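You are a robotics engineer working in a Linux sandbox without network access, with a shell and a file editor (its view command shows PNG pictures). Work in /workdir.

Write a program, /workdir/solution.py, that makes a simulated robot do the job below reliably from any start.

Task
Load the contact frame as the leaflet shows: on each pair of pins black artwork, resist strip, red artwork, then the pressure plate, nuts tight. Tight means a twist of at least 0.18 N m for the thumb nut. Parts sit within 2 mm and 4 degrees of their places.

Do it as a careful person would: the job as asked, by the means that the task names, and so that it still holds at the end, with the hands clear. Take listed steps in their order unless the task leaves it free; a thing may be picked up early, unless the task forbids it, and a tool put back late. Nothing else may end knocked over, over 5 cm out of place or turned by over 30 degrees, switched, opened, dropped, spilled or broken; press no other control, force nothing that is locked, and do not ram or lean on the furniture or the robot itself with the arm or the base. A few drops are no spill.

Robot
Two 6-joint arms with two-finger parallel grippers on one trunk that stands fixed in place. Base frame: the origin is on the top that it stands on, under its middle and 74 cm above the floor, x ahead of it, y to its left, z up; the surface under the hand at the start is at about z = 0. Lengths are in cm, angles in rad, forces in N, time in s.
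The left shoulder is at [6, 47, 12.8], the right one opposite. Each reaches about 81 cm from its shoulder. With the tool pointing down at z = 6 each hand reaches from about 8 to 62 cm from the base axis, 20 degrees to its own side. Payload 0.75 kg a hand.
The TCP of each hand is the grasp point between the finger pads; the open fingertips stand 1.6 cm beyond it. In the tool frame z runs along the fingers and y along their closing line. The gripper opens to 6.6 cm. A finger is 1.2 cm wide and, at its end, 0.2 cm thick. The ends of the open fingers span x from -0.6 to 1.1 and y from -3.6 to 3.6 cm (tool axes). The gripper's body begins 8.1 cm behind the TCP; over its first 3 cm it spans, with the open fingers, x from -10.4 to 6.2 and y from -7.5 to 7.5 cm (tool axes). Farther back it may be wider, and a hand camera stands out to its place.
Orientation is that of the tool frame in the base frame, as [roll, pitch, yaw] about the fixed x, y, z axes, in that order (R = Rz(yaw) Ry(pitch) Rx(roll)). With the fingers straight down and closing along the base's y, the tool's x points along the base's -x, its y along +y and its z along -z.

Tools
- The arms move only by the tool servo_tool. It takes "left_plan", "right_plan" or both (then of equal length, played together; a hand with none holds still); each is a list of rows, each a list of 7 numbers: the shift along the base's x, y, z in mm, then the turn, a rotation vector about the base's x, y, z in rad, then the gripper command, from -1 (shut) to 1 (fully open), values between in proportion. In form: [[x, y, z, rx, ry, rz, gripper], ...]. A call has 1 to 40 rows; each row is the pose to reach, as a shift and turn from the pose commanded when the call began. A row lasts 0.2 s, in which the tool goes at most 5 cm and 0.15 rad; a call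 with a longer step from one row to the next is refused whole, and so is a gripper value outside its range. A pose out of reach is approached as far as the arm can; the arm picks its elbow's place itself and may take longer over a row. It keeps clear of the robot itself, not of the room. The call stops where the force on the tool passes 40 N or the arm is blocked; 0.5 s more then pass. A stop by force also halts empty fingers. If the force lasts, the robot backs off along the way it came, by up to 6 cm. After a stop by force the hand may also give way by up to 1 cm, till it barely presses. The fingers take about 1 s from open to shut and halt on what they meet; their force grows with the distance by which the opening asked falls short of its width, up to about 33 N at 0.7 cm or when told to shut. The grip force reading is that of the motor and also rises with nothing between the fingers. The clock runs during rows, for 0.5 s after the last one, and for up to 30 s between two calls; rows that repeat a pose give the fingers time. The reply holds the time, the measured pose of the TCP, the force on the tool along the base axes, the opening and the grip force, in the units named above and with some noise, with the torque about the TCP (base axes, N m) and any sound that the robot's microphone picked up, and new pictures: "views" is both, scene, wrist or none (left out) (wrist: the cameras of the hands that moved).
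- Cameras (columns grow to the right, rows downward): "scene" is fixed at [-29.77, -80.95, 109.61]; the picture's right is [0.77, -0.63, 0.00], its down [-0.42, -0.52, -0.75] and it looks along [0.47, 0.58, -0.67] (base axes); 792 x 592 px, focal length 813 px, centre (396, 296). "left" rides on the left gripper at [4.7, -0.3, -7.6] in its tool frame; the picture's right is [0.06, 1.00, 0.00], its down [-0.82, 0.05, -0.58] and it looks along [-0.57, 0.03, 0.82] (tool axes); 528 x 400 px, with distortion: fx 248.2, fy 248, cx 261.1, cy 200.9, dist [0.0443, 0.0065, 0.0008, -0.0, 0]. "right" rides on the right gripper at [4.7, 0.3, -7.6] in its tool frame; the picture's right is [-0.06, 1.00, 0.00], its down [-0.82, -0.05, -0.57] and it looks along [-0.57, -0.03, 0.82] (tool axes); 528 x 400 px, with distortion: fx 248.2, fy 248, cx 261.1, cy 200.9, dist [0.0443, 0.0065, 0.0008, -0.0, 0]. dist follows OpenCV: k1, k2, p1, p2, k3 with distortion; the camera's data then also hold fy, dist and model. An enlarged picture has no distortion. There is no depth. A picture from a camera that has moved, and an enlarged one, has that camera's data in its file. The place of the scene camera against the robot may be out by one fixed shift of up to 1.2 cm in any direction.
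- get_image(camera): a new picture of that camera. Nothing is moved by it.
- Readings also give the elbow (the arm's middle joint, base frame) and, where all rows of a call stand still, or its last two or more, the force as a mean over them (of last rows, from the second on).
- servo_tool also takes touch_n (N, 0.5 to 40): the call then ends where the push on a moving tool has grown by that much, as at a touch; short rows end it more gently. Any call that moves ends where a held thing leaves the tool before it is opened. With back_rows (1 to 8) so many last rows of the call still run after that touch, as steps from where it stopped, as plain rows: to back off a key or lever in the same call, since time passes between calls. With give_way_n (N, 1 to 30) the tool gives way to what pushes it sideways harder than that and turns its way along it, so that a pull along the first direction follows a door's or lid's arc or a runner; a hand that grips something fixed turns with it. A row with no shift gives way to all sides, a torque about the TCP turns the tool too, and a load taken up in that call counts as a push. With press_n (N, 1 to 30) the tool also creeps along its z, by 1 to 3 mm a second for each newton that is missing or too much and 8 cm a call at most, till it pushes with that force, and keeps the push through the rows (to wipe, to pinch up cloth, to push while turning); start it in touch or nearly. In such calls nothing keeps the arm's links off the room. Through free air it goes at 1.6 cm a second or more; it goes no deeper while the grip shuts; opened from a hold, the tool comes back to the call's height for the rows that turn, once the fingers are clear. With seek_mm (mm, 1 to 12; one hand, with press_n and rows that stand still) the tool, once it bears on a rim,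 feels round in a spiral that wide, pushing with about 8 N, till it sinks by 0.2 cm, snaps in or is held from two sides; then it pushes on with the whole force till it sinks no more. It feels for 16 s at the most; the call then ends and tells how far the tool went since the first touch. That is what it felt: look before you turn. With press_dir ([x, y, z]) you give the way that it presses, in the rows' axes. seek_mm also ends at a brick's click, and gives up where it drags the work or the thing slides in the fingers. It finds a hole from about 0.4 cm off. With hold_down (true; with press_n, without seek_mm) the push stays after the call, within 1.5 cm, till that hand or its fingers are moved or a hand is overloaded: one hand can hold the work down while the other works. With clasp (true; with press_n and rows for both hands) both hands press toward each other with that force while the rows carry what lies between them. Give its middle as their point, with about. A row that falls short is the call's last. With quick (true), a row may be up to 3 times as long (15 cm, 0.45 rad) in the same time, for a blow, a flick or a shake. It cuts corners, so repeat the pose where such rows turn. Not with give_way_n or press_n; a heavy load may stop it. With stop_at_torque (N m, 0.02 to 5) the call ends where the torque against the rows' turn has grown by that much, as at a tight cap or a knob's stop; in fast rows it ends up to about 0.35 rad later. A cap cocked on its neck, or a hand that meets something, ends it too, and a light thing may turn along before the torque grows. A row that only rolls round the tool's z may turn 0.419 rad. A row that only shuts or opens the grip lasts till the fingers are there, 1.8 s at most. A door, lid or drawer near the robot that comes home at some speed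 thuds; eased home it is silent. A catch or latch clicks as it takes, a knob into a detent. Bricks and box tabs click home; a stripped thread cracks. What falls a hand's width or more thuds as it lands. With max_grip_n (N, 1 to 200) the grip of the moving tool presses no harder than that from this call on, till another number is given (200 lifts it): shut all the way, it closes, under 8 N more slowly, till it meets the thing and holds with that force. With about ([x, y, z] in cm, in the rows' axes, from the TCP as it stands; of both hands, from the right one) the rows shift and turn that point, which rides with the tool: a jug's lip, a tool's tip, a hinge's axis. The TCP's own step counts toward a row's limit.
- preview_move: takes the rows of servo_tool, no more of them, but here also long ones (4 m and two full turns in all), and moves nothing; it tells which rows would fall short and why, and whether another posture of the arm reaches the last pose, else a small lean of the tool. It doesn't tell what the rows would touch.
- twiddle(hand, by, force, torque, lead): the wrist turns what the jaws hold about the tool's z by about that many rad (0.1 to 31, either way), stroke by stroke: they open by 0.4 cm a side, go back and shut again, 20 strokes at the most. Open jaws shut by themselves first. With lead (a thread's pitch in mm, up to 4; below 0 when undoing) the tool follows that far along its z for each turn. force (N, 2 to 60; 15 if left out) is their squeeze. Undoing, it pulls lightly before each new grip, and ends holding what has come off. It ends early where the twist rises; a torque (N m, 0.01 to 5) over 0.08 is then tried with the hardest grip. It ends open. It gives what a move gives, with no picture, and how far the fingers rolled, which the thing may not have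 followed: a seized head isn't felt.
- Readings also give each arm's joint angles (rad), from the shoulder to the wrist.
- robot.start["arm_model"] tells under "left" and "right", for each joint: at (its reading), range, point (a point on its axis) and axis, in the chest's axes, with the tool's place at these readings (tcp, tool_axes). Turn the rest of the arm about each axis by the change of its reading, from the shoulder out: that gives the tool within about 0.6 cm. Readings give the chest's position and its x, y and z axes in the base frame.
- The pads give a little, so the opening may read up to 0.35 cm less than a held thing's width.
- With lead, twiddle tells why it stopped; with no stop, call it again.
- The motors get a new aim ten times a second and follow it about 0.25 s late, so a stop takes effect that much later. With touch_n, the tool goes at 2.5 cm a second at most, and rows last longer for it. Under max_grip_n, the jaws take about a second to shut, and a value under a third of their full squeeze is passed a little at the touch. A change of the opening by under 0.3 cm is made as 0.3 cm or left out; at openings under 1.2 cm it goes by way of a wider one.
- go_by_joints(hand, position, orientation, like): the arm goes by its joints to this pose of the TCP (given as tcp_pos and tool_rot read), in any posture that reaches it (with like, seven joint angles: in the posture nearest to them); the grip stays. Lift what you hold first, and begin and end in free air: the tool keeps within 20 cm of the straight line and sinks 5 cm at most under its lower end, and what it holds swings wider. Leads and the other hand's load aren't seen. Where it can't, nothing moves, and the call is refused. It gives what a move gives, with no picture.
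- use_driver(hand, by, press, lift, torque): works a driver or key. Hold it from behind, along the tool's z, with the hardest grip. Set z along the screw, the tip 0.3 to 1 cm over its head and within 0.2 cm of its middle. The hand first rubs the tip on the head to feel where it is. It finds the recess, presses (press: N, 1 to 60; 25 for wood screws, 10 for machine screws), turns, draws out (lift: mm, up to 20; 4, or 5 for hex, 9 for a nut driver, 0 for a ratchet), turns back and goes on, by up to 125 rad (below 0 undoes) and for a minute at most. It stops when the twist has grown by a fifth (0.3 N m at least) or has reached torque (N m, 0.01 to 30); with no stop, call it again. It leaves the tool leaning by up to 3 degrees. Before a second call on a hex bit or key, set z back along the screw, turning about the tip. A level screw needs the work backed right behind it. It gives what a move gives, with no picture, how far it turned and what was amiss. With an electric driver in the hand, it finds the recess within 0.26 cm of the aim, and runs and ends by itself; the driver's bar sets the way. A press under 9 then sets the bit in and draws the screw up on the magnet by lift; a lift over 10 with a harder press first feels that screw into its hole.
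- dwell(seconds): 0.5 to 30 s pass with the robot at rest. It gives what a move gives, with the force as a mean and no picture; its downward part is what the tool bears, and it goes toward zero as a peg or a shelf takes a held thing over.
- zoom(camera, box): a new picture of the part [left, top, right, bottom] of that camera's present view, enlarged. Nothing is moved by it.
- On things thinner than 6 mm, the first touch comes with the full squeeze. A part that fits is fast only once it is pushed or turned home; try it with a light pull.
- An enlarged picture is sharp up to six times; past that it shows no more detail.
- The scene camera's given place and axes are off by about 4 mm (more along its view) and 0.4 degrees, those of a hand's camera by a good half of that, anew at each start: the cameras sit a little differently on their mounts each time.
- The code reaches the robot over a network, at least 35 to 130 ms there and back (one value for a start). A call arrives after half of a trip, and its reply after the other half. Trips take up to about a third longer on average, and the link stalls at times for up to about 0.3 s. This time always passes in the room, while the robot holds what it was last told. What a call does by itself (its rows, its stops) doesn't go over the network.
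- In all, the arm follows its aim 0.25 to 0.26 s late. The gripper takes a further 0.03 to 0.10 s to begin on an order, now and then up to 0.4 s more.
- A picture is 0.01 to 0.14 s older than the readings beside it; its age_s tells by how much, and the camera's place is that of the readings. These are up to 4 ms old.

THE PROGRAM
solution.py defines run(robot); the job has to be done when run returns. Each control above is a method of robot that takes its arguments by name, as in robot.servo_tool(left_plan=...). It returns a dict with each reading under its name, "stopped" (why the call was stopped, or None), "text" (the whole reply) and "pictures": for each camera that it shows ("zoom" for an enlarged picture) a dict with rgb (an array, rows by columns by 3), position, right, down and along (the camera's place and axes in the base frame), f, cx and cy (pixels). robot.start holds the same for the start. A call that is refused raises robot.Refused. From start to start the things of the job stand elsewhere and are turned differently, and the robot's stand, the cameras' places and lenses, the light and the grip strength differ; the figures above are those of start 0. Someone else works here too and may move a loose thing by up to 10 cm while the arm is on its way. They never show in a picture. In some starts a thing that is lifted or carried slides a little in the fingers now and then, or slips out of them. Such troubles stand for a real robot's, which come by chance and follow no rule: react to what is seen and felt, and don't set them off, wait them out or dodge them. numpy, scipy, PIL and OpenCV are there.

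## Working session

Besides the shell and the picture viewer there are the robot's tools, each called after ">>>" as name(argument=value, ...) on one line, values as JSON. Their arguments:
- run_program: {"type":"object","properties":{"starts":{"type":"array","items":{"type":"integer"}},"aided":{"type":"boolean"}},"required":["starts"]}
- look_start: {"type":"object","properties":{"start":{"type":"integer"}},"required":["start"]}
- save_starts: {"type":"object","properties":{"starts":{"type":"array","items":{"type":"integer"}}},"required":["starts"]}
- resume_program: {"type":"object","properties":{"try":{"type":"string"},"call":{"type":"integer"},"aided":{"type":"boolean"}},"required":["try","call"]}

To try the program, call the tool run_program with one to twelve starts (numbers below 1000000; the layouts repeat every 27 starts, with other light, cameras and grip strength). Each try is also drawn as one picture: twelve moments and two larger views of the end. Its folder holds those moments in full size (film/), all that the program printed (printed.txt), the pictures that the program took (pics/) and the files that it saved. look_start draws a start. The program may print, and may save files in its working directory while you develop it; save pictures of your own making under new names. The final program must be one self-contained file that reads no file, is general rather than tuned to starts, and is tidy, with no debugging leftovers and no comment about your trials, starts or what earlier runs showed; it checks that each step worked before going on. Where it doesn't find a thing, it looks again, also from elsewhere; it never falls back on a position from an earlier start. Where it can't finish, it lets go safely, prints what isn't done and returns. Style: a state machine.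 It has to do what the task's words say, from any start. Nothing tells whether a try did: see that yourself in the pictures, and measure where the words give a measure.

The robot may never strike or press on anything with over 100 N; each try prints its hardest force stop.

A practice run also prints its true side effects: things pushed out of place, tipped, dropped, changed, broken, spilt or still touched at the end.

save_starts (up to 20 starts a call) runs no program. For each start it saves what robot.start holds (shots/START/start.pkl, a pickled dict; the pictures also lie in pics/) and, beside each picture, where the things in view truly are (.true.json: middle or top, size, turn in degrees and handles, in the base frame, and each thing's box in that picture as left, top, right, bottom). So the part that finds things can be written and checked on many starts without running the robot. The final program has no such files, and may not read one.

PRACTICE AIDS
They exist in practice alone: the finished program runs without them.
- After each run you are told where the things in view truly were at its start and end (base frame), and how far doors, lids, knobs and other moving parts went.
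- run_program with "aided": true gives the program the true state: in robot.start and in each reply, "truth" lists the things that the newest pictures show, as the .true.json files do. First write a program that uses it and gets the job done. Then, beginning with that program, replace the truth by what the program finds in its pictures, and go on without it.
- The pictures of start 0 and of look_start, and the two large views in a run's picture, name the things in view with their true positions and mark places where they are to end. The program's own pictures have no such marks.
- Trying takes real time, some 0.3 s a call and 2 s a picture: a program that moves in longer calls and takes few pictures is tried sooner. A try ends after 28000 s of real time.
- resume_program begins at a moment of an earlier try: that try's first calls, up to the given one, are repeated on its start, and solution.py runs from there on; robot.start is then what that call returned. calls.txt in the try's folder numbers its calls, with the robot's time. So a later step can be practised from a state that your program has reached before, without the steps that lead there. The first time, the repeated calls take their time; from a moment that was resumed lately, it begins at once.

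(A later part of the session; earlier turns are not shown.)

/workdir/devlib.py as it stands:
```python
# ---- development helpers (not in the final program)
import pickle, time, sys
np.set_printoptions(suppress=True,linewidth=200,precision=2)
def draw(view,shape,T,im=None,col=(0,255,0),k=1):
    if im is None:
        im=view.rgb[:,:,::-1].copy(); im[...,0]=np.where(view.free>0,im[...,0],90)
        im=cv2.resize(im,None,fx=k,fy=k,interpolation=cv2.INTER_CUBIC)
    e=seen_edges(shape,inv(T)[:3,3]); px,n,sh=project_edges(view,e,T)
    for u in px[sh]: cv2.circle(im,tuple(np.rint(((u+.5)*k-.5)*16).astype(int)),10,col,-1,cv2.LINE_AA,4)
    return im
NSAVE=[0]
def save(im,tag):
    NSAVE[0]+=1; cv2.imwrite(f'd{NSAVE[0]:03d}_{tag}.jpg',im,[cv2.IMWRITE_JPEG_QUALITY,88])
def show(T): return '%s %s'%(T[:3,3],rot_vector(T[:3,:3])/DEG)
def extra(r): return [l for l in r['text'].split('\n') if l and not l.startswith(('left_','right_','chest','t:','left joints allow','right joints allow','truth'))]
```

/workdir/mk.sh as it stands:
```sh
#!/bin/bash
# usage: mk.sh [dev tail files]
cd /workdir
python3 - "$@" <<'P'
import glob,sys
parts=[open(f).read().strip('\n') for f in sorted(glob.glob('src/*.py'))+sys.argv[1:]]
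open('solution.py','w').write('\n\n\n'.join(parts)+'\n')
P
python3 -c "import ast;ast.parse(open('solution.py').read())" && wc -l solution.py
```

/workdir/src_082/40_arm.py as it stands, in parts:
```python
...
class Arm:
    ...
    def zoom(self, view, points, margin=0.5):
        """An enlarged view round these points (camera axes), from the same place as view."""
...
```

View /workdir/runs/083_start136/film.png

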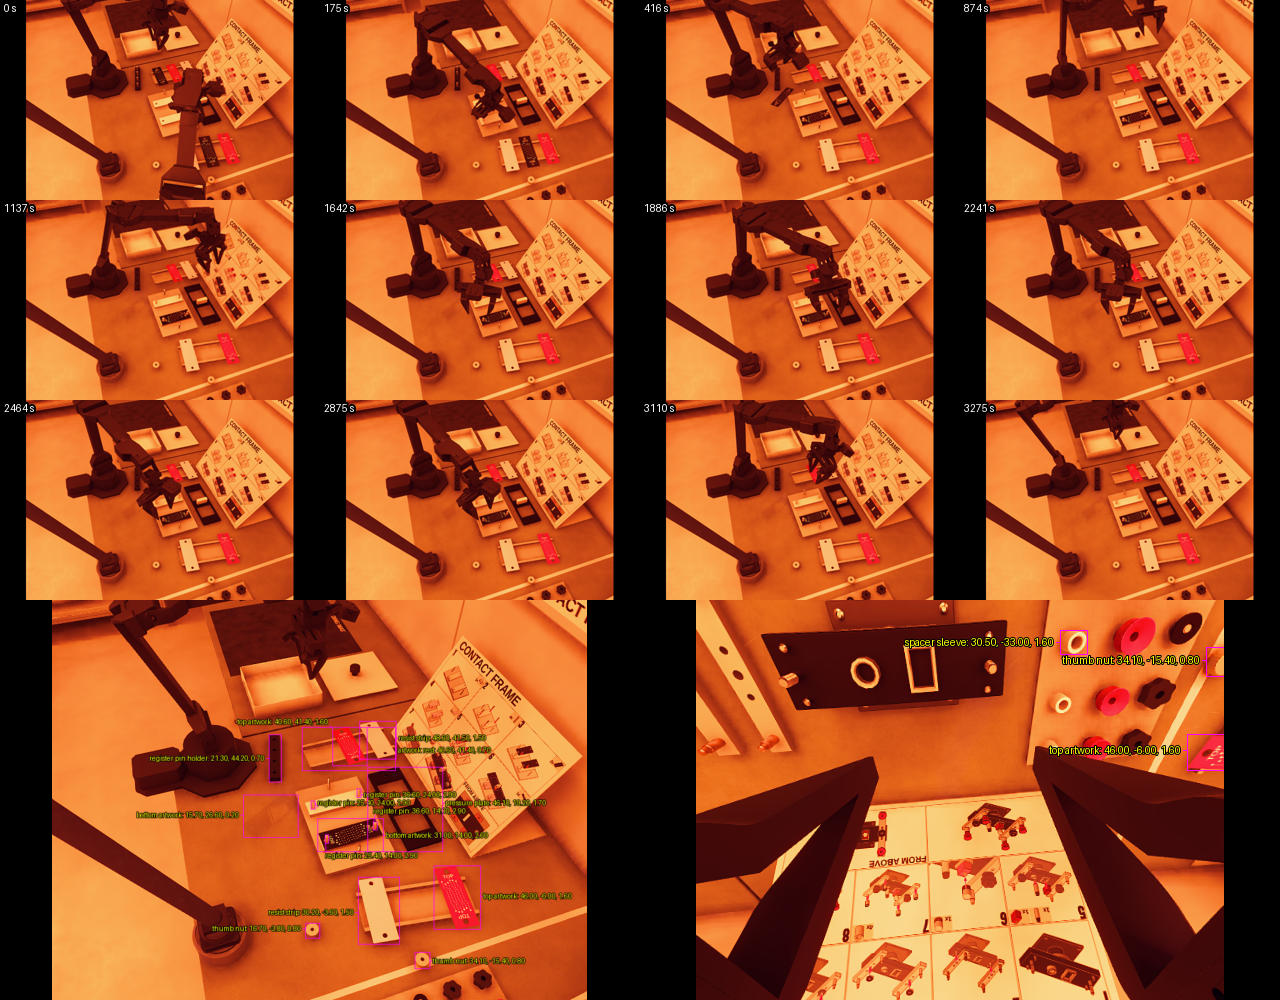

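```bash
cd /workdir && cat src/35_search.py src/33_kinds.py src/50_bench.py
```

```text
# ---------------------------------------------------------------------------
# Searching a picture for a shape that may lie anywhere on the bench
# ---------------------------------------------------------------------------


def colours_inside(view, shape, T):
    """The colours just inside a shape's outline, and how red the picture's bright parts are."""
    edges = seen_edges(shape, inv(T)[:3, 3])
    edges = edges.only((edges.tone == edges.tone[0]).all(1) & (np.abs(edges.along[:, 2]) < 0.1))
    edges = edges.only(project_edges(view, edges, T)[2])
    pixels = view.pixels(apply(T, edges.at + 0.45 * edges.inward))
    colours = view.sample(pixels[None])[0] if len(pixels) else np.full((1, 3), np.nan)
    return colours, np.percentile(view.rgb[::4, ::4, 0], 90)


def colour_of(view, shape, T):
    """Whether the picture is dark, red or bright just inside a shape's outline."""
    colours, light = colours_inside(view, shape, T)
    red, green, blue = np.median(colours, axis=0)
    if red < 0.75 * light:
        return DARK if green < 0.4 * red + 6 else None
    if green < 0.55 * red and blue > 0.85 * green - 22:
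        return RED
    return BRIGHT if green > 0.44 * red else None


def is_partly_dark(view, shape, T):
    colours, light = colours_inside(view, shape, T)
    return np.mean(colours[:, 0] < 0.6 * light) > 0.15


def at_rest(kind, camera, fit):
    """The pose that a fit gives, laid flat along the line of sight where that agrees with it."""
    T, eye = camera @ fit.T, camera[:3, 3]
    top = apply(T, (0, 0, kind.height))
    doubt = norm(top - eye) if kind.holds else np.inf
    for rest in kind.rests:
        if abs(T[2, 3] - rest) < 0.03 * doubt and tilt_of(T) < 0.004 * doubt:
            top = eye + (top - eye) * (eye[2] - rest - kind.height) / (eye[2] - top[2])
            return flat_pose(*top[:2], rest, yaw_of(T))
    return T


class Overhead:
    """A part of the bench as one view shows it, redrawn from straight above.

    With askew, parts are also sought that have fallen onto other things.
    """
    STEP, WAYS = 0.2, 24
    RISE = 2.6
    TUMBLES = [shift(z=z) @ pose(R=rot(np.array(tilt) * DEG)) for z in (0.0, RISE / 2, RISE)
               for tilt in ((0, 0, 0), (20, 0, 0), (-20, 0, 0), (0, 14, 0), (0, -14, 0))]

    def __init__(self, view, camera, middle, half, askew=False):
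        self.view, self.camera, self.askew = view, camera, askew
        spans = [np.arange(centre - half, centre + half, self.STEP) for centre in middle[:2]]
        self.grid = np.stack(np.meshgrid(*spans), -1)
        self.levels = {}

    def level(self, height):
        """Colour slopes along x and y of what lies at this height, and where the view shows it."""
        if height not in self.levels:
            points = apply(inv(self.camera), np.insert(self.grid, 2, height, axis=2))
            pixels = self.view.pixels(points)
            image = self.view.sample(pixels)
            slopes = [cv2.Sobel(image, cv2.CV_32F, dx, 1 - dx) / 8 for dx in (1, 0)]
            self.levels[height] = slopes, self.view.shows(pixels) & (points[..., 2] > 1)
        return self.levels[height]

    def edge_map(self, heights, tone, way):
        """From 0 to 1: is there such an edge nearby, with its inside toward this way?"""
        angle, maps = way * 2 * np.pi / self.WAYS, []
        cos, sin = np.float32(np.cos(angle)), np.float32(np.sin(angle))
        for height in heights:
            (dx, dy), shown = self.level(height)
            across, along = dx * cos + dy * sin, dy * cos - dx * sin
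            if any(tone):
                across, along = across @ np.float32(tone), np.abs(along @ np.float32(tone))
            else:
                across, along = (np.sqrt((v * v) @ np.ones(3, np.float32)) for v in (across, along))
            strength = np.maximum(across - 1.5 * along, 0)
            maps.append(np.where(shown, strength / (strength + 2 + 0.5 * along), np.float32(0.25)))
        return cv2.dilate(np.max(maps, axis=0), np.ones((2, 2), np.uint8))

    def matches(self, like):
        """The poses at which the level edges of a thing like this match best."""
        kind, edges = like.kind, seen_edges(like.shape, 1000 * Z_AXIS)
        level = np.flatnonzero(np.abs(edges.along[:, 2]) < 0.1)
        edges = edges.only(level[::max(1, len(level) // 60)])
        heights, match = kind.levels, kind.match
        if self.askew and kind.holds:
            heights, match = heights + (heights[-1] + self.RISE,), 0.8 * match
        pad, (rows, columns) = int(kind.size / self.STEP) + 2, self.grid.shape[:2]
        best, best_yaw, maps = np.zeros((rows, columns), np.float32), np.zeros((rows, columns)), {}
        for yaw in yaw_of(like.T) + np.linspace(-kind.swing, kind.swing, int(5 * kind.swing * kind.size) + 1):
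            turned, score = edges.placed(turn(Z_AXIS, yaw)), np.zeros_like(best)
            ways = np.arctan2(turned.inward[:, 1], turned.inward[:, 0]) * self.WAYS / (2 * np.pi)
            cells = np.rint(turned.at[:, :2] / self.STEP).astype(int) + pad
            for (x, y), tone, way in zip(cells, edges.tone, np.rint(ways).astype(int) % self.WAYS):
                key = (tuple(tone), way)
                if key not in maps:
                    maps[key] = np.pad(self.edge_map(heights, *key), pad, constant_values=0.25)
                score += maps[key][y:y + rows, x:x + columns]
            best_yaw[score > best] = yaw
            best = np.maximum(best, score)
        for _ in range(8):
            row, column = np.unravel_index(best.argmax(), best.shape)
            if best[row, column] > match * len(edges.at):
                yield flat_pose(*self.grid[row, column], np.mean(kind.rests), best_yaw[row, column])
            cv2.circle(best, (int(column), int(row)), int(2.0 / self.STEP), 0, -1)

    def find(self, like, shown=0.72):
        """The fits of the things like this one that the view shows, the best first."""
        kind, reach = like.kind, max(0.6, 0.25 * like.kind.size - 3)
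        starts = self.TUMBLES if self.askew and kind.holds else []
        starts = starts[::5] if kind.round else starts
        fits = [best_fit([self.view], like.shape, inv(self.camera) @ T, kind.play, reach, starts)
                for T in self.matches(like)]
        fits = sorted((fit for fit in fits if fit.support > kind.support and fit.shown > shown / 2),
                      key=lambda fit: -fit.support)

        def stands_alone(k):
            sight = unit(fits[k].T[:3, 3])
            return all(norm(np.cross(other.T[:3, 3], sight)) > 0.5 * kind.size + 1 for other in fits[:k])

        return [fit for k, fit in enumerate(fits) if fit.shown > shown and fit.spread < 0.5 and stands_alone(k)
                and kind.colour in (None, colour_of(self.view, like.shape, fit.T))]

    def things(self, kind):
        """All things of a kind that the view shows. Pins are sought in the sockets of their holder."""
        if kind is not PIN:
            return [Thing(kind, at_rest(kind, self.camera, fit), spread=fit.spread)
                    for fit in self.find(Thing(kind, np.eye(4)))]
        found = []
        for holder in self.things(HOLDER):
            pins = [Thing(PIN, holder.T @ shift(*at), spread=holder.spread) for at in Holder.sockets]
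            fits = [fit_shape([self.view], pin.shape, inv(self.camera) @ pin.T, 0.15 * np.array(PIN.play), 0.3)
                    for pin in pins]
            pins = [pin for pin, fit in zip(pins, fits)
                    if fit.confirms(0.7, 0.6) and colour_of(self.view, pin.shape, fit.T) is BRIGHT]
            found += [holder] + pins if pins else []
        return found
# ---------------------------------------------------------------------------
# The kinds of thing, how each is found and taken, and where it goes on the frame
# ---------------------------------------------------------------------------

TWO_WAYS = (0.0, np.pi)
ANY_WAY = tuple(np.arange(24) * np.pi / 12)
FULL_OPENING = 6.6


@dataclass(eq=False)
class Kind:
    name: str
    shape: object
    size: float                 # from its middle to its farthest edge
    colour: tuple = None
    levels: tuple = ()          # heights above the bench at which its edges are sought
    swing: float = np.pi / 2    # how far it is turned either way in that search
    match: float = 0.5          # the least share of its edges that a find must match
    support: float = 0.78       # the least share that must be confirmed once it is fitted
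    rests: tuple = (0.0,)       # heights at which it may lie, the likeliest first
    play: tuple = (1, 1, 1, 0.06, 0.06, 0.3)    # how far off it may be at a first look
    height: float = 0.0
    marks: tuple = ((0, 0, 0),)     # the points that have to meet their holes, pins or studs
    turns: tuple = TWO_WAYS     # turns about its upright that leave it the same
    holds: tuple = ()           # ways to take it, best first: cm off its middle, degrees of lean
    tilts: tuple = (0,)         # degrees by which the hand may also lean sideways on it
    tips: float = 0.0           # height on the part to which the fingertips go
    width: float = 0.0          # what the fingers close on
    opening: float = FULL_OPENING
    force: float = 200.0

    @property
    def round(self):
        return self.turns is ANY_WAY


def strip_kind(name, colour, shape, support):
    return Kind(name, shape, 7.2, colour, levels=(1.0,), support=support, rests=(Berth.top, 0.0), height=shape.top,
                marks=tuple((x, 0, 0) for x in shape.holes), tips=-0.4, width=5.0, force=15.0,
                holds=((2, 20), (2, 30), (-2, 20), (-2, 30), (-5.2, 30), (-5.2, 36)), tilts=(0, -8, 8))


BLACK = strip_kind("black artwork", DARK, Strip(DARK, 0.3, (6.7, 2.45), 0.55), 0.78)
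RESIST = strip_kind("resist strip", BRIGHT, Strip(EITHER, 0.2, (6.75, 2.5), 0.45), 0.88)
RED_FILM = strip_kind("red artwork", RED, Strip(RED, 0.3, (6.7, 2.45), 0.55), 0.78)
STRIPS = (BLACK, RESIST, RED_FILM)
PIN = Kind("register pin", Pin(1.0), Pin.radius, BRIGHT, rests=(Holder.sockets[0][2],),
           play=(1, 1, 0.05, 0.005, 0.005, 0.001), height=Pin.length, turns=ANY_WAY,
           holds=((0, 12), (0, 22), (0, 0), (0, 32)), tips=1.6, width=0.8, opening=2.8)
PLATE = Kind("pressure plate", Plate(), 12.5, DARK, levels=(0.0, Plate.top), height=Plate.handle_top,
             marks=tuple((0, y, 0) for y in Frame.studs),
             holds=((0, 15), (0, 25), (0, 0)), tips=1.3, width=1.4, opening=4.0)
NUT = Kind("thumb nut", Nut(), Nut.radius, BRIGHT, levels=(Nut.top,), swing=0.0, match=0.72,
           play=(1, 1, 1, 0.02, 0.02, 0.001), height=Nut.top, turns=ANY_WAY,
           holds=((0.1, 0), (0.1, 15), (0.1, 28), (0.1, -20), (0.1, -35)),
           tips=0.5, width=2.55, opening=4.8, force=20.0)
FRAME = Kind("contact frame", Frame(), 14.4, BRIGHT, levels=(Frame.base, Frame.top), support=0.7)
HOLDER = Kind("pin holder", Holder(), 7.9, DARK, levels=(0.0, Holder.top), match=0.7)
LEAFLET = Kind("leaflet", Leaflet(), 21.0, BRIGHT, levels=(0.3,), swing=0.5, match=0.6, support=0.85,
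               play=(1, 3, 0.1, 0.01, 0.01, 0.3))
BERTH = Kind("strip rack", Berth(), 5.0)


@dataclass(eq=False)
class Thing:
    kind: Kind
    T: np.ndarray
    shape: object = None
    spread: float = 0.0     # how uncertain its place was when it was found

    def __post_init__(self):
        self.shape = self.shape or self.kind.shape

    @property
    def at(self):
        return self.T[:3, 3]

    @property
    def solids(self):
        return [solid.placed(self.T) for solid in self.shape.solids]


@dataclass(eq=False)
class Seat:
    """A part's place in the frame's axes."""
    kind: Kind
    at: tuple
    entry: float    # how far above that place it first meets its hole, pins or studs
    let_go: float   # how far above that place the fingers open
    tried: bool = False     # whether a part has been let go over it
    filled: bool = False
    twist: float = 0.0  # what a nut on it has been felt to withstand, in N m

    def __post_init__(self):
        self.shape = Pin(self.entry) if self.kind is PIN else self.kind.shape


def seats_in_order():
    pin_top, level = Frame.sockets[0][2] + Pin.length, Frame.top
    seats = [Seat(PIN, at, Frame.top - at[2], 0.15) for at in Frame.sockets]
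    for kind in STRIPS:
        seats += [Seat(kind, (0, y, level), pin_top - level, 0.7) for y in Frame.beds]
        level += kind.height
    seats.append(Seat(PLATE, (0, 0, level), Frame.stud_top - level, 0.0))
    level += Plate.top
    return seats + [Seat(NUT, (0, y, level), Frame.stud_top - level, 0.6) for y in Frame.studs]
# ---------------------------------------------------------------------------
# What is known about the bench
# ---------------------------------------------------------------------------


def hand_outline(opening):
    """Points on the fingers and on the gripper's body, in tool axes."""
    fingers = [(x, side * (opening / 2 + out), z) for side in (-1, 1)
               for z, out, xs in ((1.62, 0.3, (-0.3, 1.0)), (1.05, 0.5, (-0.4, 1.1)), (0.3, 0.8, (-0.5, 1.3)),
                                  (-1.0, 1.4, (-0.7, 1.7)), (-4.0, 2.7, (-1.2, 2.6))) for x in xs]
    body = [(x, side * y, z) for side in (-1, 1)
            for x, y, z in ((2.5, 7.5, -8.1), (-2.5, 7.5, -8.1), (2.5, 4, -8.1), (-2.5, 4, -8.1), (6.2, 2.3, -7.6),
                            (-6.5, 2.5, -8.1), (-10.4, 2.5, -8.1), (-10.4, 0, -8.1), (-10.4, 2.5, -13))]
    return np.array(fingers), np.array(body)


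def finger_gaps(points, opening):
    """Roughly how far each point (tool axes) is from the room that the fingers need to shut from this opening."""
    x, out, back = points[:, 0], np.abs(points[:, 1]) - opening / 2, 1.62 - points[:, 2]
    sides = np.array([np.maximum(-0.3 - 0.16 * back - x, x - 1.0 - 0.28 * back),
                      np.maximum(-0.8 - out, 0.92 * (out - 0.3 - 0.42 * back)), -back])
    return np.linalg.norm(np.maximum(sides, 0), axis=0) + np.minimum(sides.max(0), 0)


class Bench:
    """The frame with its seats, and the things round it."""
    ROBOT = ([rod((0, 0), 5.5, (0, 7)), rod((0, 0), 2.5, (0, 60))]
             + [rod((6, y), radius, (0, top)) for y in (-47, 47) for radius, top in ((9, 1), (6, 9))])

    def __init__(self):
        self.seats = seats_in_order()
        self.frame = Thing(FRAME, np.eye(4), Frame(self.seats))
        self.things = []

    def seated(self, seat):
        """The seat's part as it is meant to sit."""
        return Thing(seat.kind, self.frame.T @ shift(*seat.at), seat.shape)

    def loose(self, kind):
        return [thing for thing in self.things if thing.kind is kind]

    def lacking(self):
        """The kinds of which fewer are known than the empty seats call for."""
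        needs = [LEAFLET] + [seat.kind for seat in self.seats if not seat.filled]
        return [kind for kind in dict.fromkeys(needs) if len(self.loose(kind)) < needs.count(kind)]

    def is_mistaken(self, thing):
        """Whether a find is really a part already seated, a bit of the frame, the holder or the leaflet's print."""
        on_frame = np.all(np.abs(apply(inv(self.frame.T), thing.at)[:2]) < Frame.half)
        if thing.kind.round and on_frame and thing.at[2] < Frame.base / 2:
            return True
        if thing.kind is BLACK and any(norm((holder.at - thing.at)[:2]) < 3 for holder in self.loose(HOLDER)):
            return True
        reach = 0.25 * thing.kind.size + 1.2
        for seat in self.seats:
            lookalike = seat.kind is thing.kind if seat.filled else (seat.kind, thing.kind) == (BLACK, RESIST)
            if lookalike and norm((self.seated(seat).at - thing.at)[:2]) < reach:
                return True
        places = [apply(inv(leaflet.T), thing.at) for leaflet in self.loose(LEAFLET)]
        return thing.kind is not LEAFLET and any(x > 0 and abs(y) < 21 + x / 2 for x, y, _ in places)

    def note(self, thing):
        """Keeps a find, unless the same thing has been seen better before."""
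        twins = [other for other in self.loose(thing.kind)
                 if norm((other.at - thing.at)[:2]) < 0.5 * thing.kind.size + 1.5]
        if all(thing.spread <= twin.spread for twin in twins):
            kept = [other for other in self.things if other not in twins] + [thing]
            self.things = [other for other in kept if not self.is_mistaken(other)]

    def forget(self, thing):
        self.things = [other for other in self.things if other is not thing]

    def solids(self, but=None):
        return [solid for thing in self.things + [self.frame] if thing is not but for solid in thing.solids]

    def gaps(self, points, but=None):
        """How far each point is from the nearest known thing."""
        return np.min([solid.distance(points) for solid in self.solids(but) + self.ROBOT], axis=0)

    def gap_to_posts(self, T, opening, part):
        """How near the fingers of a hand at T come to a pin, stud or nut as they shut on a part."""
        posts = [solid for solid in self.solids(but=part) if solid.round]
        axes = [apply(inv(T) @ post.T, np.outer(np.linspace(-1, 1, 7), post.half[2] * Z_AXIS)) for post in posts]
        return min(finger_gaps(axis, opening).min() - post.half[0] - 0.1 for post, axis in zip(posts, axes))

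    def crowding(self, T, opening, part=None):
        """A cost that grows as a hand at T comes near to things other than the part that it is to take.

        It is infinite where the hand would hit one.
        """
        fingers, body = (apply(T, points) for points in hand_outline(opening))
        gaps = self.gaps(np.vstack([fingers, body]), but=part)
        finger_gap, body_gap = gaps[:len(fingers)].min(), min(gaps[len(fingers):].min(), body[:, 2].min())
        if part:
            finger_gap = min(finger_gap, self.gap_to_posts(T, opening, part))
        if finger_gap < -0.3 or body_gap < 1.0:
            return np.inf
        return 2 * max(0, 1 - finger_gap / 0.8) ** 2 + 4 * max(0, 1 - body_gap / 3) ** 2

    def drawn_clear(self, part):
        """A part's pose; for a strip between the beds, drawn out from under the strips that overhang them."""
        x, y, z = apply(inv(self.frame.T), part.at)
        between_beds = part.kind in STRIPS and abs(x) < 14 and abs(y) < 2.5 and z < Frame.top - 0.6
        return pose((np.sign(x) * 14 - x) * between_beds * self.frame.T[:3, 0]) @ part.T

    def free_places(self, kind, near):
        """Where a part could be laid: a strip on an empty berth, else any part on bare bench, the nearest first."""
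        outline = kind.shape.edges(1000 * Z_AXIS).at[::4] * (1, 1, 0)
        if Berth.top in kind.rests:
            for berth in sorted(self.loose(BERTH), key=lambda berth: norm(berth.at - self.frame.at)):
                if all(thing.kind is BERTH or norm((thing.at - berth.at)[:2]) > 6.5 for thing in self.things):
                    yield shift(z=Berth.top) @ berth.T
        spots = [self.frame.at[:2] + offset for offset in product(range(-16, 21, 2), range(-32, 33, 2))]
        for spot, yaw in product(sorted(spots, key=lambda spot: norm(spot - near[:2])),
                                 (0.0,) if kind.round else (np.pi / 2, 0.0)):
            T = flat_pose(*spot, 0.0, yaw)
            points = apply(T, outline)
            if points[:, 0].min() > 14 and self.gaps(points + 0.4 * Z_AXIS).min() > 2.5:
                yield T
```

```bash
cd /workdir && ls runs/083_start136/pics | grep -E '^(33[0-9]|34[0-9]|35[0-9]|36[0-9])_' | grep png; sed -n 320,356p runs/083_start136/calls.txt | cut -c1-200; cat m.py
```

```text
335_left.png
339_left.png
344_left.png
349_left.png
354_left.png
358_left.png
359_scene.png
320 390.6 s servo_tool
321 391.8 s dwell
322 391.9 s get_image
323 394.4 s get_image
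324 396.0 s preview_move
325 396.9 s preview_move
326 398.2 s servo_tool
327 403.7 s servo_tool
328 404.9 s servo_tool
329 405.8 s servo_tool
330 406.6 s servo_tool
331 407.5 s servo_tool
332 408.3 s servo_tool
333 409.8 s servo_tool
334 411.1 s servo_tool
335 411.4 s preview_move
336 412.7 s servo_tool
337 414.7 s servo_tool
338 415.9 s dwell
339 416.0 s get_image
340 418.4 s preview_move
341 418.6 s preview_move
342 418.7 s preview_move
343 418.9 s preview_move
344 419.9 s preview_move
345 421.1 s servo_tool
346 423.2 s servo_tool
347 424.6 s servo_tool
348 425.5 s servo_tool
349 426.3 s servo_tool
350 427.2 s servo_tool
351 428.1 s servo_tool
352 429.6 s servo_tool
353 430.8 s servo_tool
354 431.2 s preview_move
355 432.4 s servo_tool
356 434.5 s servo_tool
#!/usr/bin/env python3
# usage: m.py run_glob pattern [cols] [scale] [slice]
import sys,os; from dv import *
d=sorted(glob.glob('runs/'+sys.argv[1]))[-1]; fs=sorted(sum([glob.glob(d+'/'+p) for p in sys.argv[2].split(',')],[]))
if len(sys.argv)>5: fs=eval('fs['+sys.argv[5]+']')
if os.path.exists('v/a.png'): os.remove('v/a.png')
mont(fs,int(sys.argv[3]) if len(sys.argv)>3 else 3,scale=float(sys.argv[4]) if len(sys.argv)>4 else 1,labels=[os.path.basename(f)[:-4] for f in fs]); print(d,len(fs))
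```

```bash
cd /workdir && ls runs/083_start136/pics | grep png | awk -F_ '$1>=78 && $1<=100' | tr '\n' ' '; grep -n "get_image\|zoom" runs/083_start136/calls.txt | awk '{print NR, $0}' | awk '$2+0>=330 && $2+0<=365'
```

```text
081_left.png 086_left.png 092_left.png 097_left.png 85 339:339 416.0 s get_image
86 358:358 435.7 s get_image
87 362:362 443.0 s get_image
```

```bash
cd /workdir && ls runs/083_start136/pics | grep png | awk -F_ '$1>=170 && $1<=250' | tr '\n' ' '
```

```text
172_left.png 173_zoom.png 188_left.png 189_zoom.png 195_left.png 196_zoom.png 199_left.png 200_zoom.png 208_left.png 209_zoom.png 215_left.png 216_zoom.png 219_left.png 220_zoom.png 230_left.png 231_zoom.png 236_left.png 237_zoom.png 240_left.png 241_zoom.png 
```

```bash
cd /workdir && ls runs/083_start136/pics | grep png | awk -F_ '$1>=290 && $1<=380' | tr '\n' ' '; python3 m.py '083_start136' 'pics/301_left.png,pics/305_left.png,pics/339_left.png,pics/358_left.png,pics/362_left.png,pics/366_left.png' 3 1
```

```text
292_left.png 295_left.png 301_left.png 307_left.png 312_left.png 316_left.png 325_left.png 335_left.png 339_left.png 344_left.png 349_left.png 354_left.png 358_left.png 359_scene.png 376_left.png runs/083_start136 3
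```

```bash
cd /workdir && python3 m.py '083_start136' 'pics/27[0-9]_left.png,pics/28[0-9]_left.png,pics/29[0-9]_left.png,pics/30[0-9]_left.png,pics/31[0-9]_left.png' 3 1
```

```text
runs/083_start136 10
```

View /workdir/v/a.png

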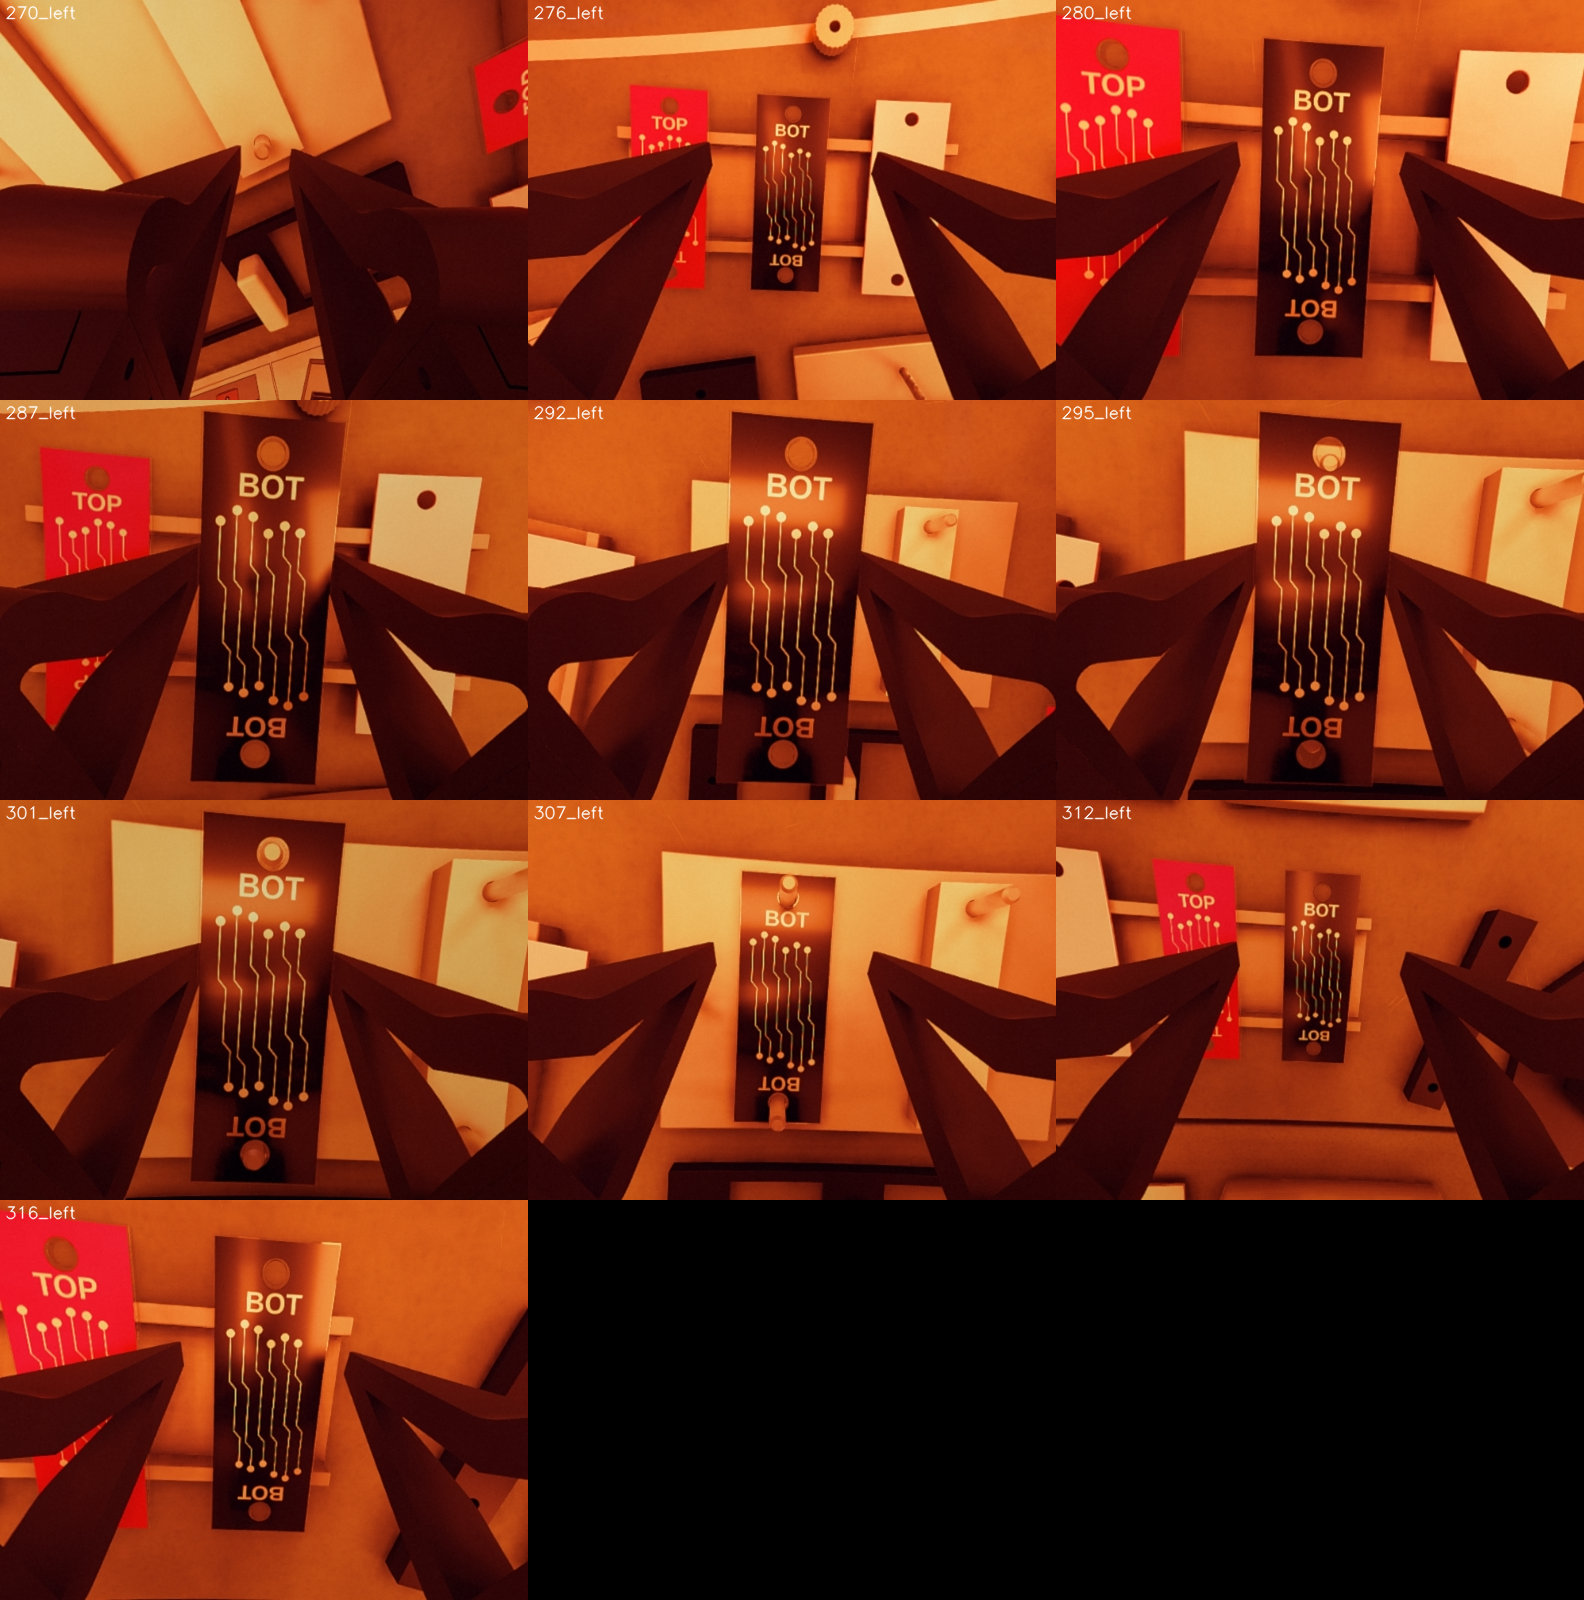

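```bash
cd /workdir && python3 m.py '083_start136' 'pics/33[0-9]_left.png,pics/34[0-9]_left.png,pics/35[0-9]_left.png,pics/37[0-9]_left.png,pics/39[0-9]_left.png,pics/40[0-9]_left.png' 4 0.75
```

```text
runs/083_start136 11
```

View /workdir/v/a.png

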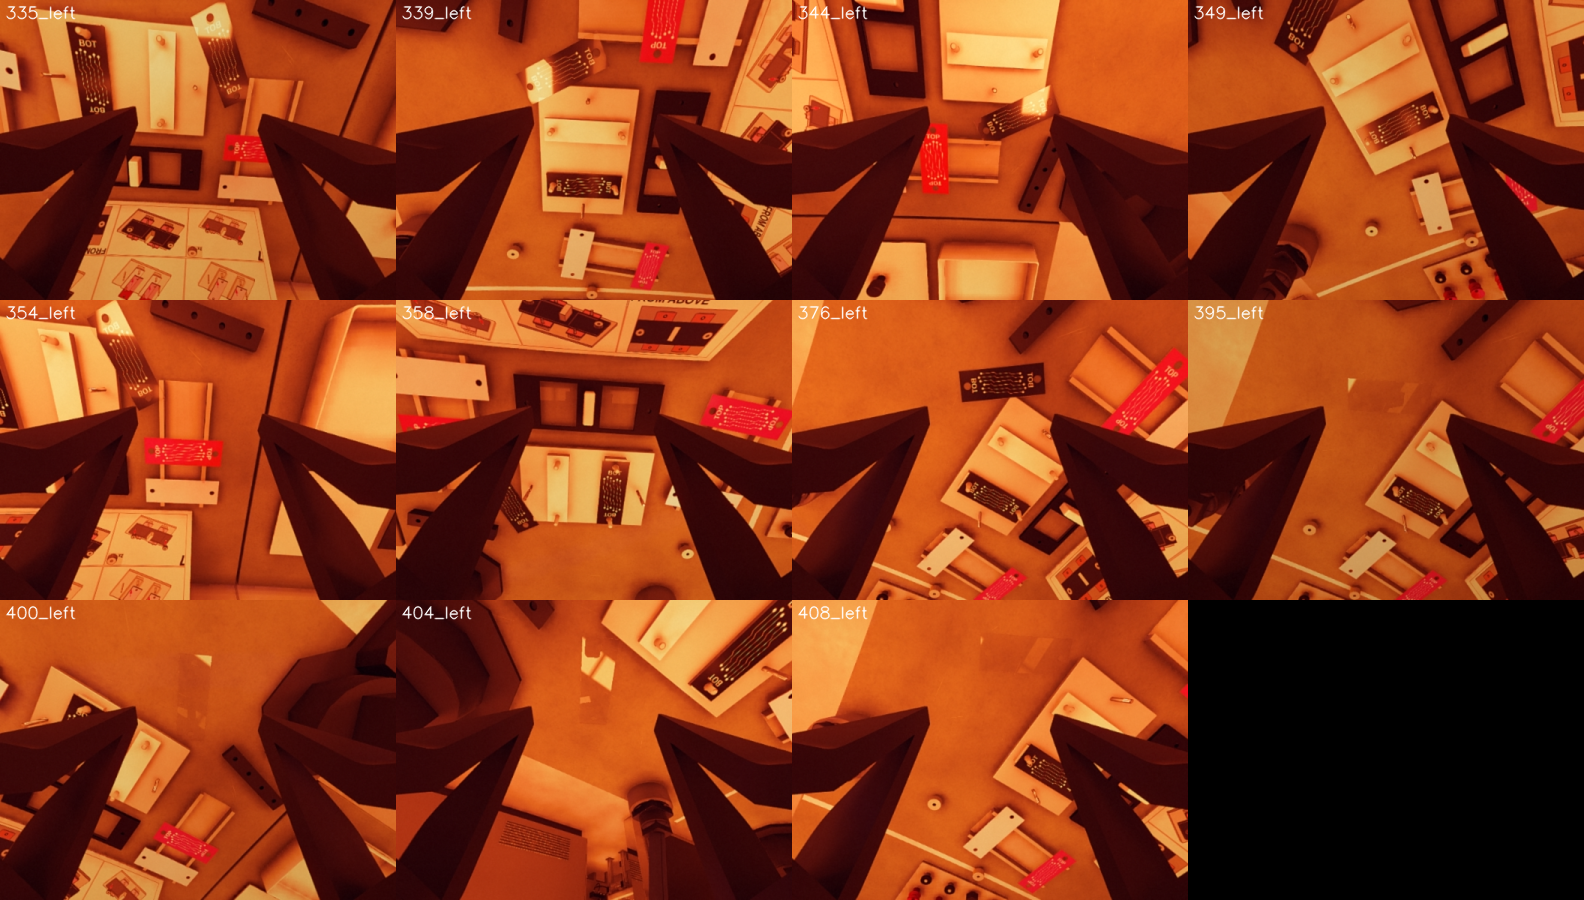

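```bash
cd /workdir && cat x_resume.py | head -40; grep -l "SLIDE_OUT" runs/0[4-8]*/log.txt | while read f; do echo $f; grep -A0 "SLIDE_OUT" $f | cut -c1-150; done | tail -60
```

```text
def resumed(robot,n,filled,lift=4.):
    """A job set up in the middle of an earlier try (development only)."""
    now=robot.start; robot.start=pickle.load(open('/workdir/shots/%d/start.pkl'%n,'rb'))
    R=Counting(robot); job=Job(R); now=R.dwell(seconds=.5)
    for h in (job.main,job.helper):
        h.read(now); h.command=h.slack.command(h.q); h.grip=float(np.clip(2*h.opening/6.6-1,-1,1))
    for s in job.bench.seats[:filled]: s.filled=True
    h=job.main; h.go(h.lifted(h.tool,lift)); h.park()
    job.bench.frame.T=flat_pose(31,19,0,0); job.find_frame(); job.calibrate()
    return job
def tr(robot,name,near=None,cams=('left',)):
    for c in cams:
        t=[t for t in robot.get_image(camera=c)['truth'] if t['name']==name and (near is None or norm(np.array(t['centre'][:2])-near[:2])<5)]
        if t: return t[0]
--
[181] SLIDE_OUT t=619 left ('resist strip', (0, -5.0, 2.6999999999999997)) resist strip(25.0,4.7,0.00|0)
runs/068_start83/log.txt
[83] SLIDE_OUT t=438 left ('black artwork', (0, -5.0, 2.4)) black artwork(29.2,17.6,0.00|1)
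--
[95] SLIDE_OUT t=451 left ('black artwork', (0, -5.0, 2.4)) black artwork(25.3,17.4,1.40|1)
runs/069_start80/log.txt
[107] SLIDE_OUT t=576 left ('resist strip', (0, 5.0, 2.6999999999999997)) resist strip(32.1,25.4,2.60|-1)
--
[119] SLIDE_OUT t=591 left ('resist strip', (0, 5.0, 2.6999999999999997)) resist strip(27.4,25.5,2.60|1)
--
[180] SLIDE_OUT t=669 left ('resist strip', (0, 5.0, 2.6999999999999997)) resist strip(24.9,25.6,2.48|-2)
runs/070_start82/log.txt
[206] SLIDE_OUT t=808 left ('red artwork', (0, -5.0, 2.9)) red artwork(32.3,18.8,1.40|-1)
--
[234] SLIDE_OUT t=863 left ('red artwork', (0, -5.0, 2.9)) red artwork(25.0,18.5,-2.52|0)
--
[246] SLIDE_OUT t=882 left ('red artwork', (0, -5.0, 2.9)) red artwork(26.1,18.3,0.89|1)
runs/071_start77/log.txt
[85] SLIDE_OUT t=481 left ('resist strip', (0, -5.0, 2.6999999999999997)) resist strip(29.8,4.5,0.00|-2)
runs/072_start83/log.txt
[83] SLIDE_OUT t=436 left ('black artwork', (0, -5.0, 2.4)) black artwork(29.3,17.6,0.00|1)
runs/073_start80/log.txt
[143] SLIDE_OUT t=674 left ('resist strip', (0, 5.0, 2.6999999999999997)) resist strip(32.1,25.4,2.64|3)
--
[161] SLIDE_OUT t=696 left ('resist strip', (0, 5.0, 2.6999999999999997)) resist strip(31.3,25.5,2.33|8)
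--
[175] SLIDE_OUT t=713 left ('resist strip', (0, 5.0, 2.6999999999999997)) resist strip(28.8,25.4,1.40|19)
runs/074_start82/log.txt
[131] SLIDE_OUT t=674 left ('red artwork', (0, -5.0, 2.9)) red artwork(32.5,19.1,0.89|-0)
--
[145] SLIDE_OUT t=689 left ('red artwork', (0, -5.0, 2.9)) red artwork(24.5,18.3,1.08|1)
runs/076_start80/log.txt
[144] SLIDE_OUT t=668 left ('resist strip', (0, 5.0, 2.6999999999999997)) resist strip(32.1,25.4,2.68|3)
--
[172] SLIDE_OUT t=709 left ('resist strip', (0, 5.0, 2.6999999999999997)) resist strip(32.1,25.4,2.59|8)
--
[209] SLIDE_OUT t=756 left ('resist strip', (0, 5.0, 2.6999999999999997)) resist strip(37.6,26.4,2.17|11)
runs/077_start84/log.txt
[114] SLIDE_OUT t=1159 left ('red artwork', (0, 5.0, 2.9)) red artwork(32.6,18.1,0.00|1)
runs/078_start84/log.txt
[76] SLIDE_OUT t=1086 left ('red artwork', (0, 5.0, 2.9)) red artwork(34.9,18.9,-3.61|0)
runs/079_start89/log.txt
[535] SLIDE_OUT t=608 left ('red artwork', (0, 5.0, 2.9)) red artwork(38.6,30.0,0.58|-79)
runs/079_start91/log.txt
[264] SLIDE_OUT t=295 left ('black artwork', (0, -5.0, 2.4)) black artwork(34.8,3.2,0.00|-1)
--
[331] SLIDE_OUT t=413 left ('black artwork', (0, -5.0, 2.4)) black artwork(34.5,2.9,0.00|1)
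--
[516] SLIDE_OUT t=625 left ('resist strip', (0, 5.0, 2.6999999999999997)) resist strip(30.8,25.6,2.69|0)
runs/079_start92/log.txt
[401] SLIDE_OUT t=468 left ('resist strip', (0, 5.0, 2.6999999999999997)) resist strip(36.3,31.0,1.40|-42)
--
[472] SLIDE_OUT t=552 left ('resist strip', (0, 5.0, 2.6999999999999997)) resist strip(32.3,35.6,1.40|-23)
--
[541] SLIDE_OUT t=646 left ('resist strip', (0, 5.0, 2.6999999999999997)) resist strip(39.5,32.3,0.82|-18)
runs/083_start136/log.txt
[324] SLIDE_OUT t=392 left ('black artwork', (0, 5.0, 2.4)) black artwork(26.9,31.7,1.40|28)
--
[343] SLIDE_OUT t=416 left ('black artwork', (0, 5.0, 2.4)) black artwork(20.8,30.6,0.06|39)
```

```bash
cd /workdir && cat src/30_shapes.py
```

```text
# ---------------------------------------------------------------------------
# The things' shapes. Each has its origin in the middle of its underside.
# ---------------------------------------------------------------------------


def reverse(tone):
    return -np.asarray(tone)


class Pin:
    radius, length = 0.397, 3.4

    def __init__(self, sunk=0.0):
        self.sunk = sunk
        self.solids = [rod((0, 0), self.radius, (sunk, self.length - 0.12))]

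    def edges(self, eye):
        top = circle((0, 0, self.length), 0.275, EITHER, count=12)
        rim = circle((0, 0, self.length - 0.12), self.radius, EITHER, count=16)
        sides = rod_sides(eye, (0, 0), self.radius, (self.sunk + 0.1, self.length - 0.2), EITHER)
        return Edges.join([top, rim, sides])


class HeldPin(Pin):
    """A pin between the fingers, which shows both its ends."""

    def edges(self, eye):
        return Edges.join([circle((0, 0, 0.12), self.radius, EITHER, count=32),
                           circle((0, 0, self.length), 0.275, EITHER),
                           circle((0, 0, self.length - 0.12), self.radius, EITHER),
                           rod_sides(eye, (0, 0), self.radius, (0.15, 1.6), EITHER)])


class Holder:
    half, top = (7.8, 1.4), 1.4
    sockets = [(x, 0.0, 0.4) for x in (-6.0, -2.0, 2.0, 6.0)]
    solids = [block((0, 0), half, (0, top))]

    def edges(self, eye):
        return box_outline(eye, (0, 0), self.half, (0, self.top), DARK, silhouette=True)


class Frame:
    half, base, top, stud_top = (7.98, 11.98), 1.135, 2.4, 5.4
    beds, studs = (-5.0, 5.0), (-10.0, 10.0)
    sockets = [(x, y, 1.2) for y in (-5.0, 5.0) for x in (-5.6, 5.6)]
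    body = ([block((0, 0), half, (0, base))] + [block((0, y), (6.9, 1.9), (1.2, 2.4)) for y in beds]
            + [rod((0, y), 0.3, (1.2, 5.34)) for y in studs])

    def __init__(self, seats=()):
        self.seats = seats

    @property
    def solids(self):
        return self.body + [solid.placed(shift(*seat.at))
                            for seat in self.seats if seat.filled for solid in seat.shape.solids]

    def edges(self, eye):
        parts = [box_outline(eye, (0, 0), self.half, (0, self.base), BRIGHT, 0.4, 0.3)]
        for y in self.beds:
            stack = [seat for seat in self.seats if seat.filled and seat.at[:2] == (0, y)]
            parts.append(stack[-1].shape.outline(eye, 0.3).placed(shift(*stack[-1].at)) if stack
                         else box_outline(eye, (0, y), (6.9, 1.9), (0, self.top), BRIGHT))
        parts += [rod_sides(eye, (0, y), 0.3, (1.5, 5.3), EITHER, 0.5) for y in self.studs]
        for seat in self.seats[:len(self.sockets)]:
            parts.append(seat.shape.edges(eye - seat.at).placed(shift(*seat.at)) if seat.filled
                         else circle((*seat.at[:2], self.top), 0.4, DARK))
        return Edges.join(parts)


class Strip:
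    """An artwork or a resist strip; its length lies along x."""
    half, holes = (6.75, 2.5), (-5.6, 5.6)

    def __init__(self, tone, thickness, face, hole):
        self.tone, self.top, self.face, self.hole = tone, thickness, face, hole
        self.solids = [block((0, 0), self.half, (0, thickness))]

    def outline(self, eye, weight=1.0):
        return box_outline(eye, (0, 0), self.face, (0, self.top), self.tone, weight)

    def edges(self, eye):
        parts = [self.outline(eye)]
        parts += [circle((x, 0, self.top), self.hole, reverse(self.tone)) for x in self.holes]
        return Edges.join(parts)


class Berth:
    """The stretch of the two rails on which one strip lies."""
    top = 1.4
    solids = [block((x, 0), (0.55, 4.0), (0, 1.4)) for x in (-3.6, 3.6)]


class Plate:
    """The pressure plate; its length lies along y and its handle along x."""
    half, top, handle_top = (4.2, 11.8), 0.8, 3.4
    solids = ([block((0, y), (4.2, half), (0, 0.8)) for y, half in ((-9.9, 1.9), (0, 2.0), (9.9, 1.9))]
              + [block((x, 0), (0.35, 11.8), (0, 0.8)) for x in (-3.85, 3.85)]
              + [block((0, 0), (2.5, 0.7), (top, handle_top))])

    def edges(self, eye):
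        parts = [box_outline(eye, (0, 0), self.half, (0, self.top), DARK, silhouette=True)]
        parts += [box_outline(eye, (0, y), (3.5, 3.0), (self.top, 0), reverse(DARK), silhouette=True)
                  for y in (-5.0, 5.0)]
        return Edges.join(parts)


class Nut:
    radius, top, pitch, ribs = 1.28, 1.6, 0.1, 24
    solids = [rod((0, 0), radius, (0, top - 0.05))]

    def edges(self, eye):
        return Edges.join([circle((0, 0, self.top), 1.26, EITHER, count=48),
                           circle((0, 0, self.top), 0.335, DARK)])


class Leaflet:
    """The board that leans back along x, with its origin in the middle of its lower edge."""
    face = shift(z=0.3) @ turn(Y_AXIS, 30 * DEG)
    solids = [block((0.3, 0), (0.3, 21.0), (0, 29.7)).placed(face)]

    def edges(self, eye):
        parts = [line((0, -21, 0), (0, 21, 0), Z_AXIS, BRIGHT, step=0.5)]
        parts += [line((0, y, 0), (0, y, 5), -y * Y_AXIS / 21, BRIGHT, step=0.25) for y in (-21, 21)]
        return Edges.join(parts).placed(self.face)
```

```bash
cd /workdir && cat > x_look.py <<'E'
def run(robot):
    for c in ('left','scene'):
        r=robot.get_image(camera=c)
        print(c,[t for t in r['truth'] if t['name']=='bottom artwork'])
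    r=robot.zoom(camera='scene',box=[250,260,400,372])
E
./mk.sh devlib.py x_look.py
```

```text
2042 solution.py
```

>>> resume_program(try="083_start136", call=358, aided=true)

```text
start 136: the program ran to its end; ended at 436 s after 3 calls; force stops 0; side effects: none; picture: runs/084_start136/film.png
truly, at the start (base frame, cm): register pin middle [23.0, 50.1, 2.1], turned 76.0 degrees; register pin middle [22.0, 46.2, 2.1], turned 76.0 degrees; register pin middle [21.1, 42.3, 2.1], turned 76.0 degrees; register pin middle [20.1, 38.4, 2.1], turned 76.0 degrees; bottom artwork middle [32.6, 41.4, 1.6], turned 0.0 degrees; resist strip middle [48.6, 41.5, 1.5], turned 0.0 degrees; top artwork middle [40.6, 41.4, 1.6], turned 0.0 degrees; bottom artwork middle [38.1, -4.8, 1.6], turned -8.0 degrees; resist strip middle [30.2, -3.6, 1.5], turned -8.0 degrees; top artwork middle [46.0, -6.0, 1.6], turned -8.0 degrees; pressure plate middle [46.1, 19.2, 1.7], turned -90.0 degrees; thumb nut middle [34.1, -15.4, 0.8], turned -124.0 degrees; thumb nut middle [16.7, -3.8, 0.8], turned 78.0 degrees; artwork rest middle [38.1, -4.8, 0.7], turned -98.0 degrees; contact frame base middle [31.0, 19.0, 2.7], turned -90.0 degrees; thick washer middle [30.5, -22.0, 1.8], turned 90.0 degrees
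truly, at the end (base frame, cm): register pin middle [25.4, 24.0, 2.9], turned 13.0 degrees; register pin middle [36.6, 14.0, 2.9], turned 34.0 degrees; register pin middle [25.4, 14.0, 2.9], turned 35.0 degrees; register pin middle [36.6, 24.0, 2.9], turned 75.0 degrees; bottom artwork middle [15.7, 26.6, 0.2], turned 119.0 degrees; resist strip middle [48.6, 41.5, 1.5], turned 0.0 degrees; top artwork middle [40.6, 41.4, 1.6], turned 0.0 degrees; bottom artwork middle [31.0, 14.0, 2.6], turned -90.0 degrees; resist strip middle [30.2, -3.6, 1.5], turned -8.0 degrees; top artwork middle [46.0, -6.0, 1.6], turned -8.0 degrees; pressure plate middle [46.1, 19.2, 1.7], turned -90.0 degrees; thumb nut middle [34.1, -15.4, 0.8], turned -124.0 degrees; thumb nut middle [16.7, -3.8, 0.8], turned 78.0 degrees; spacer sleeve middle [30.5, -33.0, 1.6], turned 90.0 degrees; spacer sleeve middle [36.5, -33.0, 1.6], turned 90.0 degrees; contact frame base middle [31.0, 19.0, 2.7], turned -90.0 degrees
left [{'name': 'bottom artwork', 'centre': [15.7, 26.6, 0.2], 'size': [5.0, 13.5, 0.3], 'yaw': 119.0, 'tilt': 180, 'foot_top_z': [0.0, 0.3]}, {'name': 'bottom artwork', 'centre': [31.0, 14.0, 2.6], 'size': [5.0, 13.5, 0.3], 'yaw': -90.0, 'tilt': 0, 'foot_top_z': [2.4, 2.7]}]
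scene [{'name': 'bottom artwork', 'centre': [15.7, 26.6, 0.2], 'size': [5.0, 13.5, 0.3], 'yaw': 119.0, 'tilt': 180, 'foot_top_z': [0.0, 0.3]}, {'name': 'bottom artwork', 'centre': [31.0, 14.0, 2.6], 'size': [5.0, 13.5, 0.3], 'yaw': -90.0, 'tilt': 0, 'foot_top_z': [2.4, 2.7]}]
```

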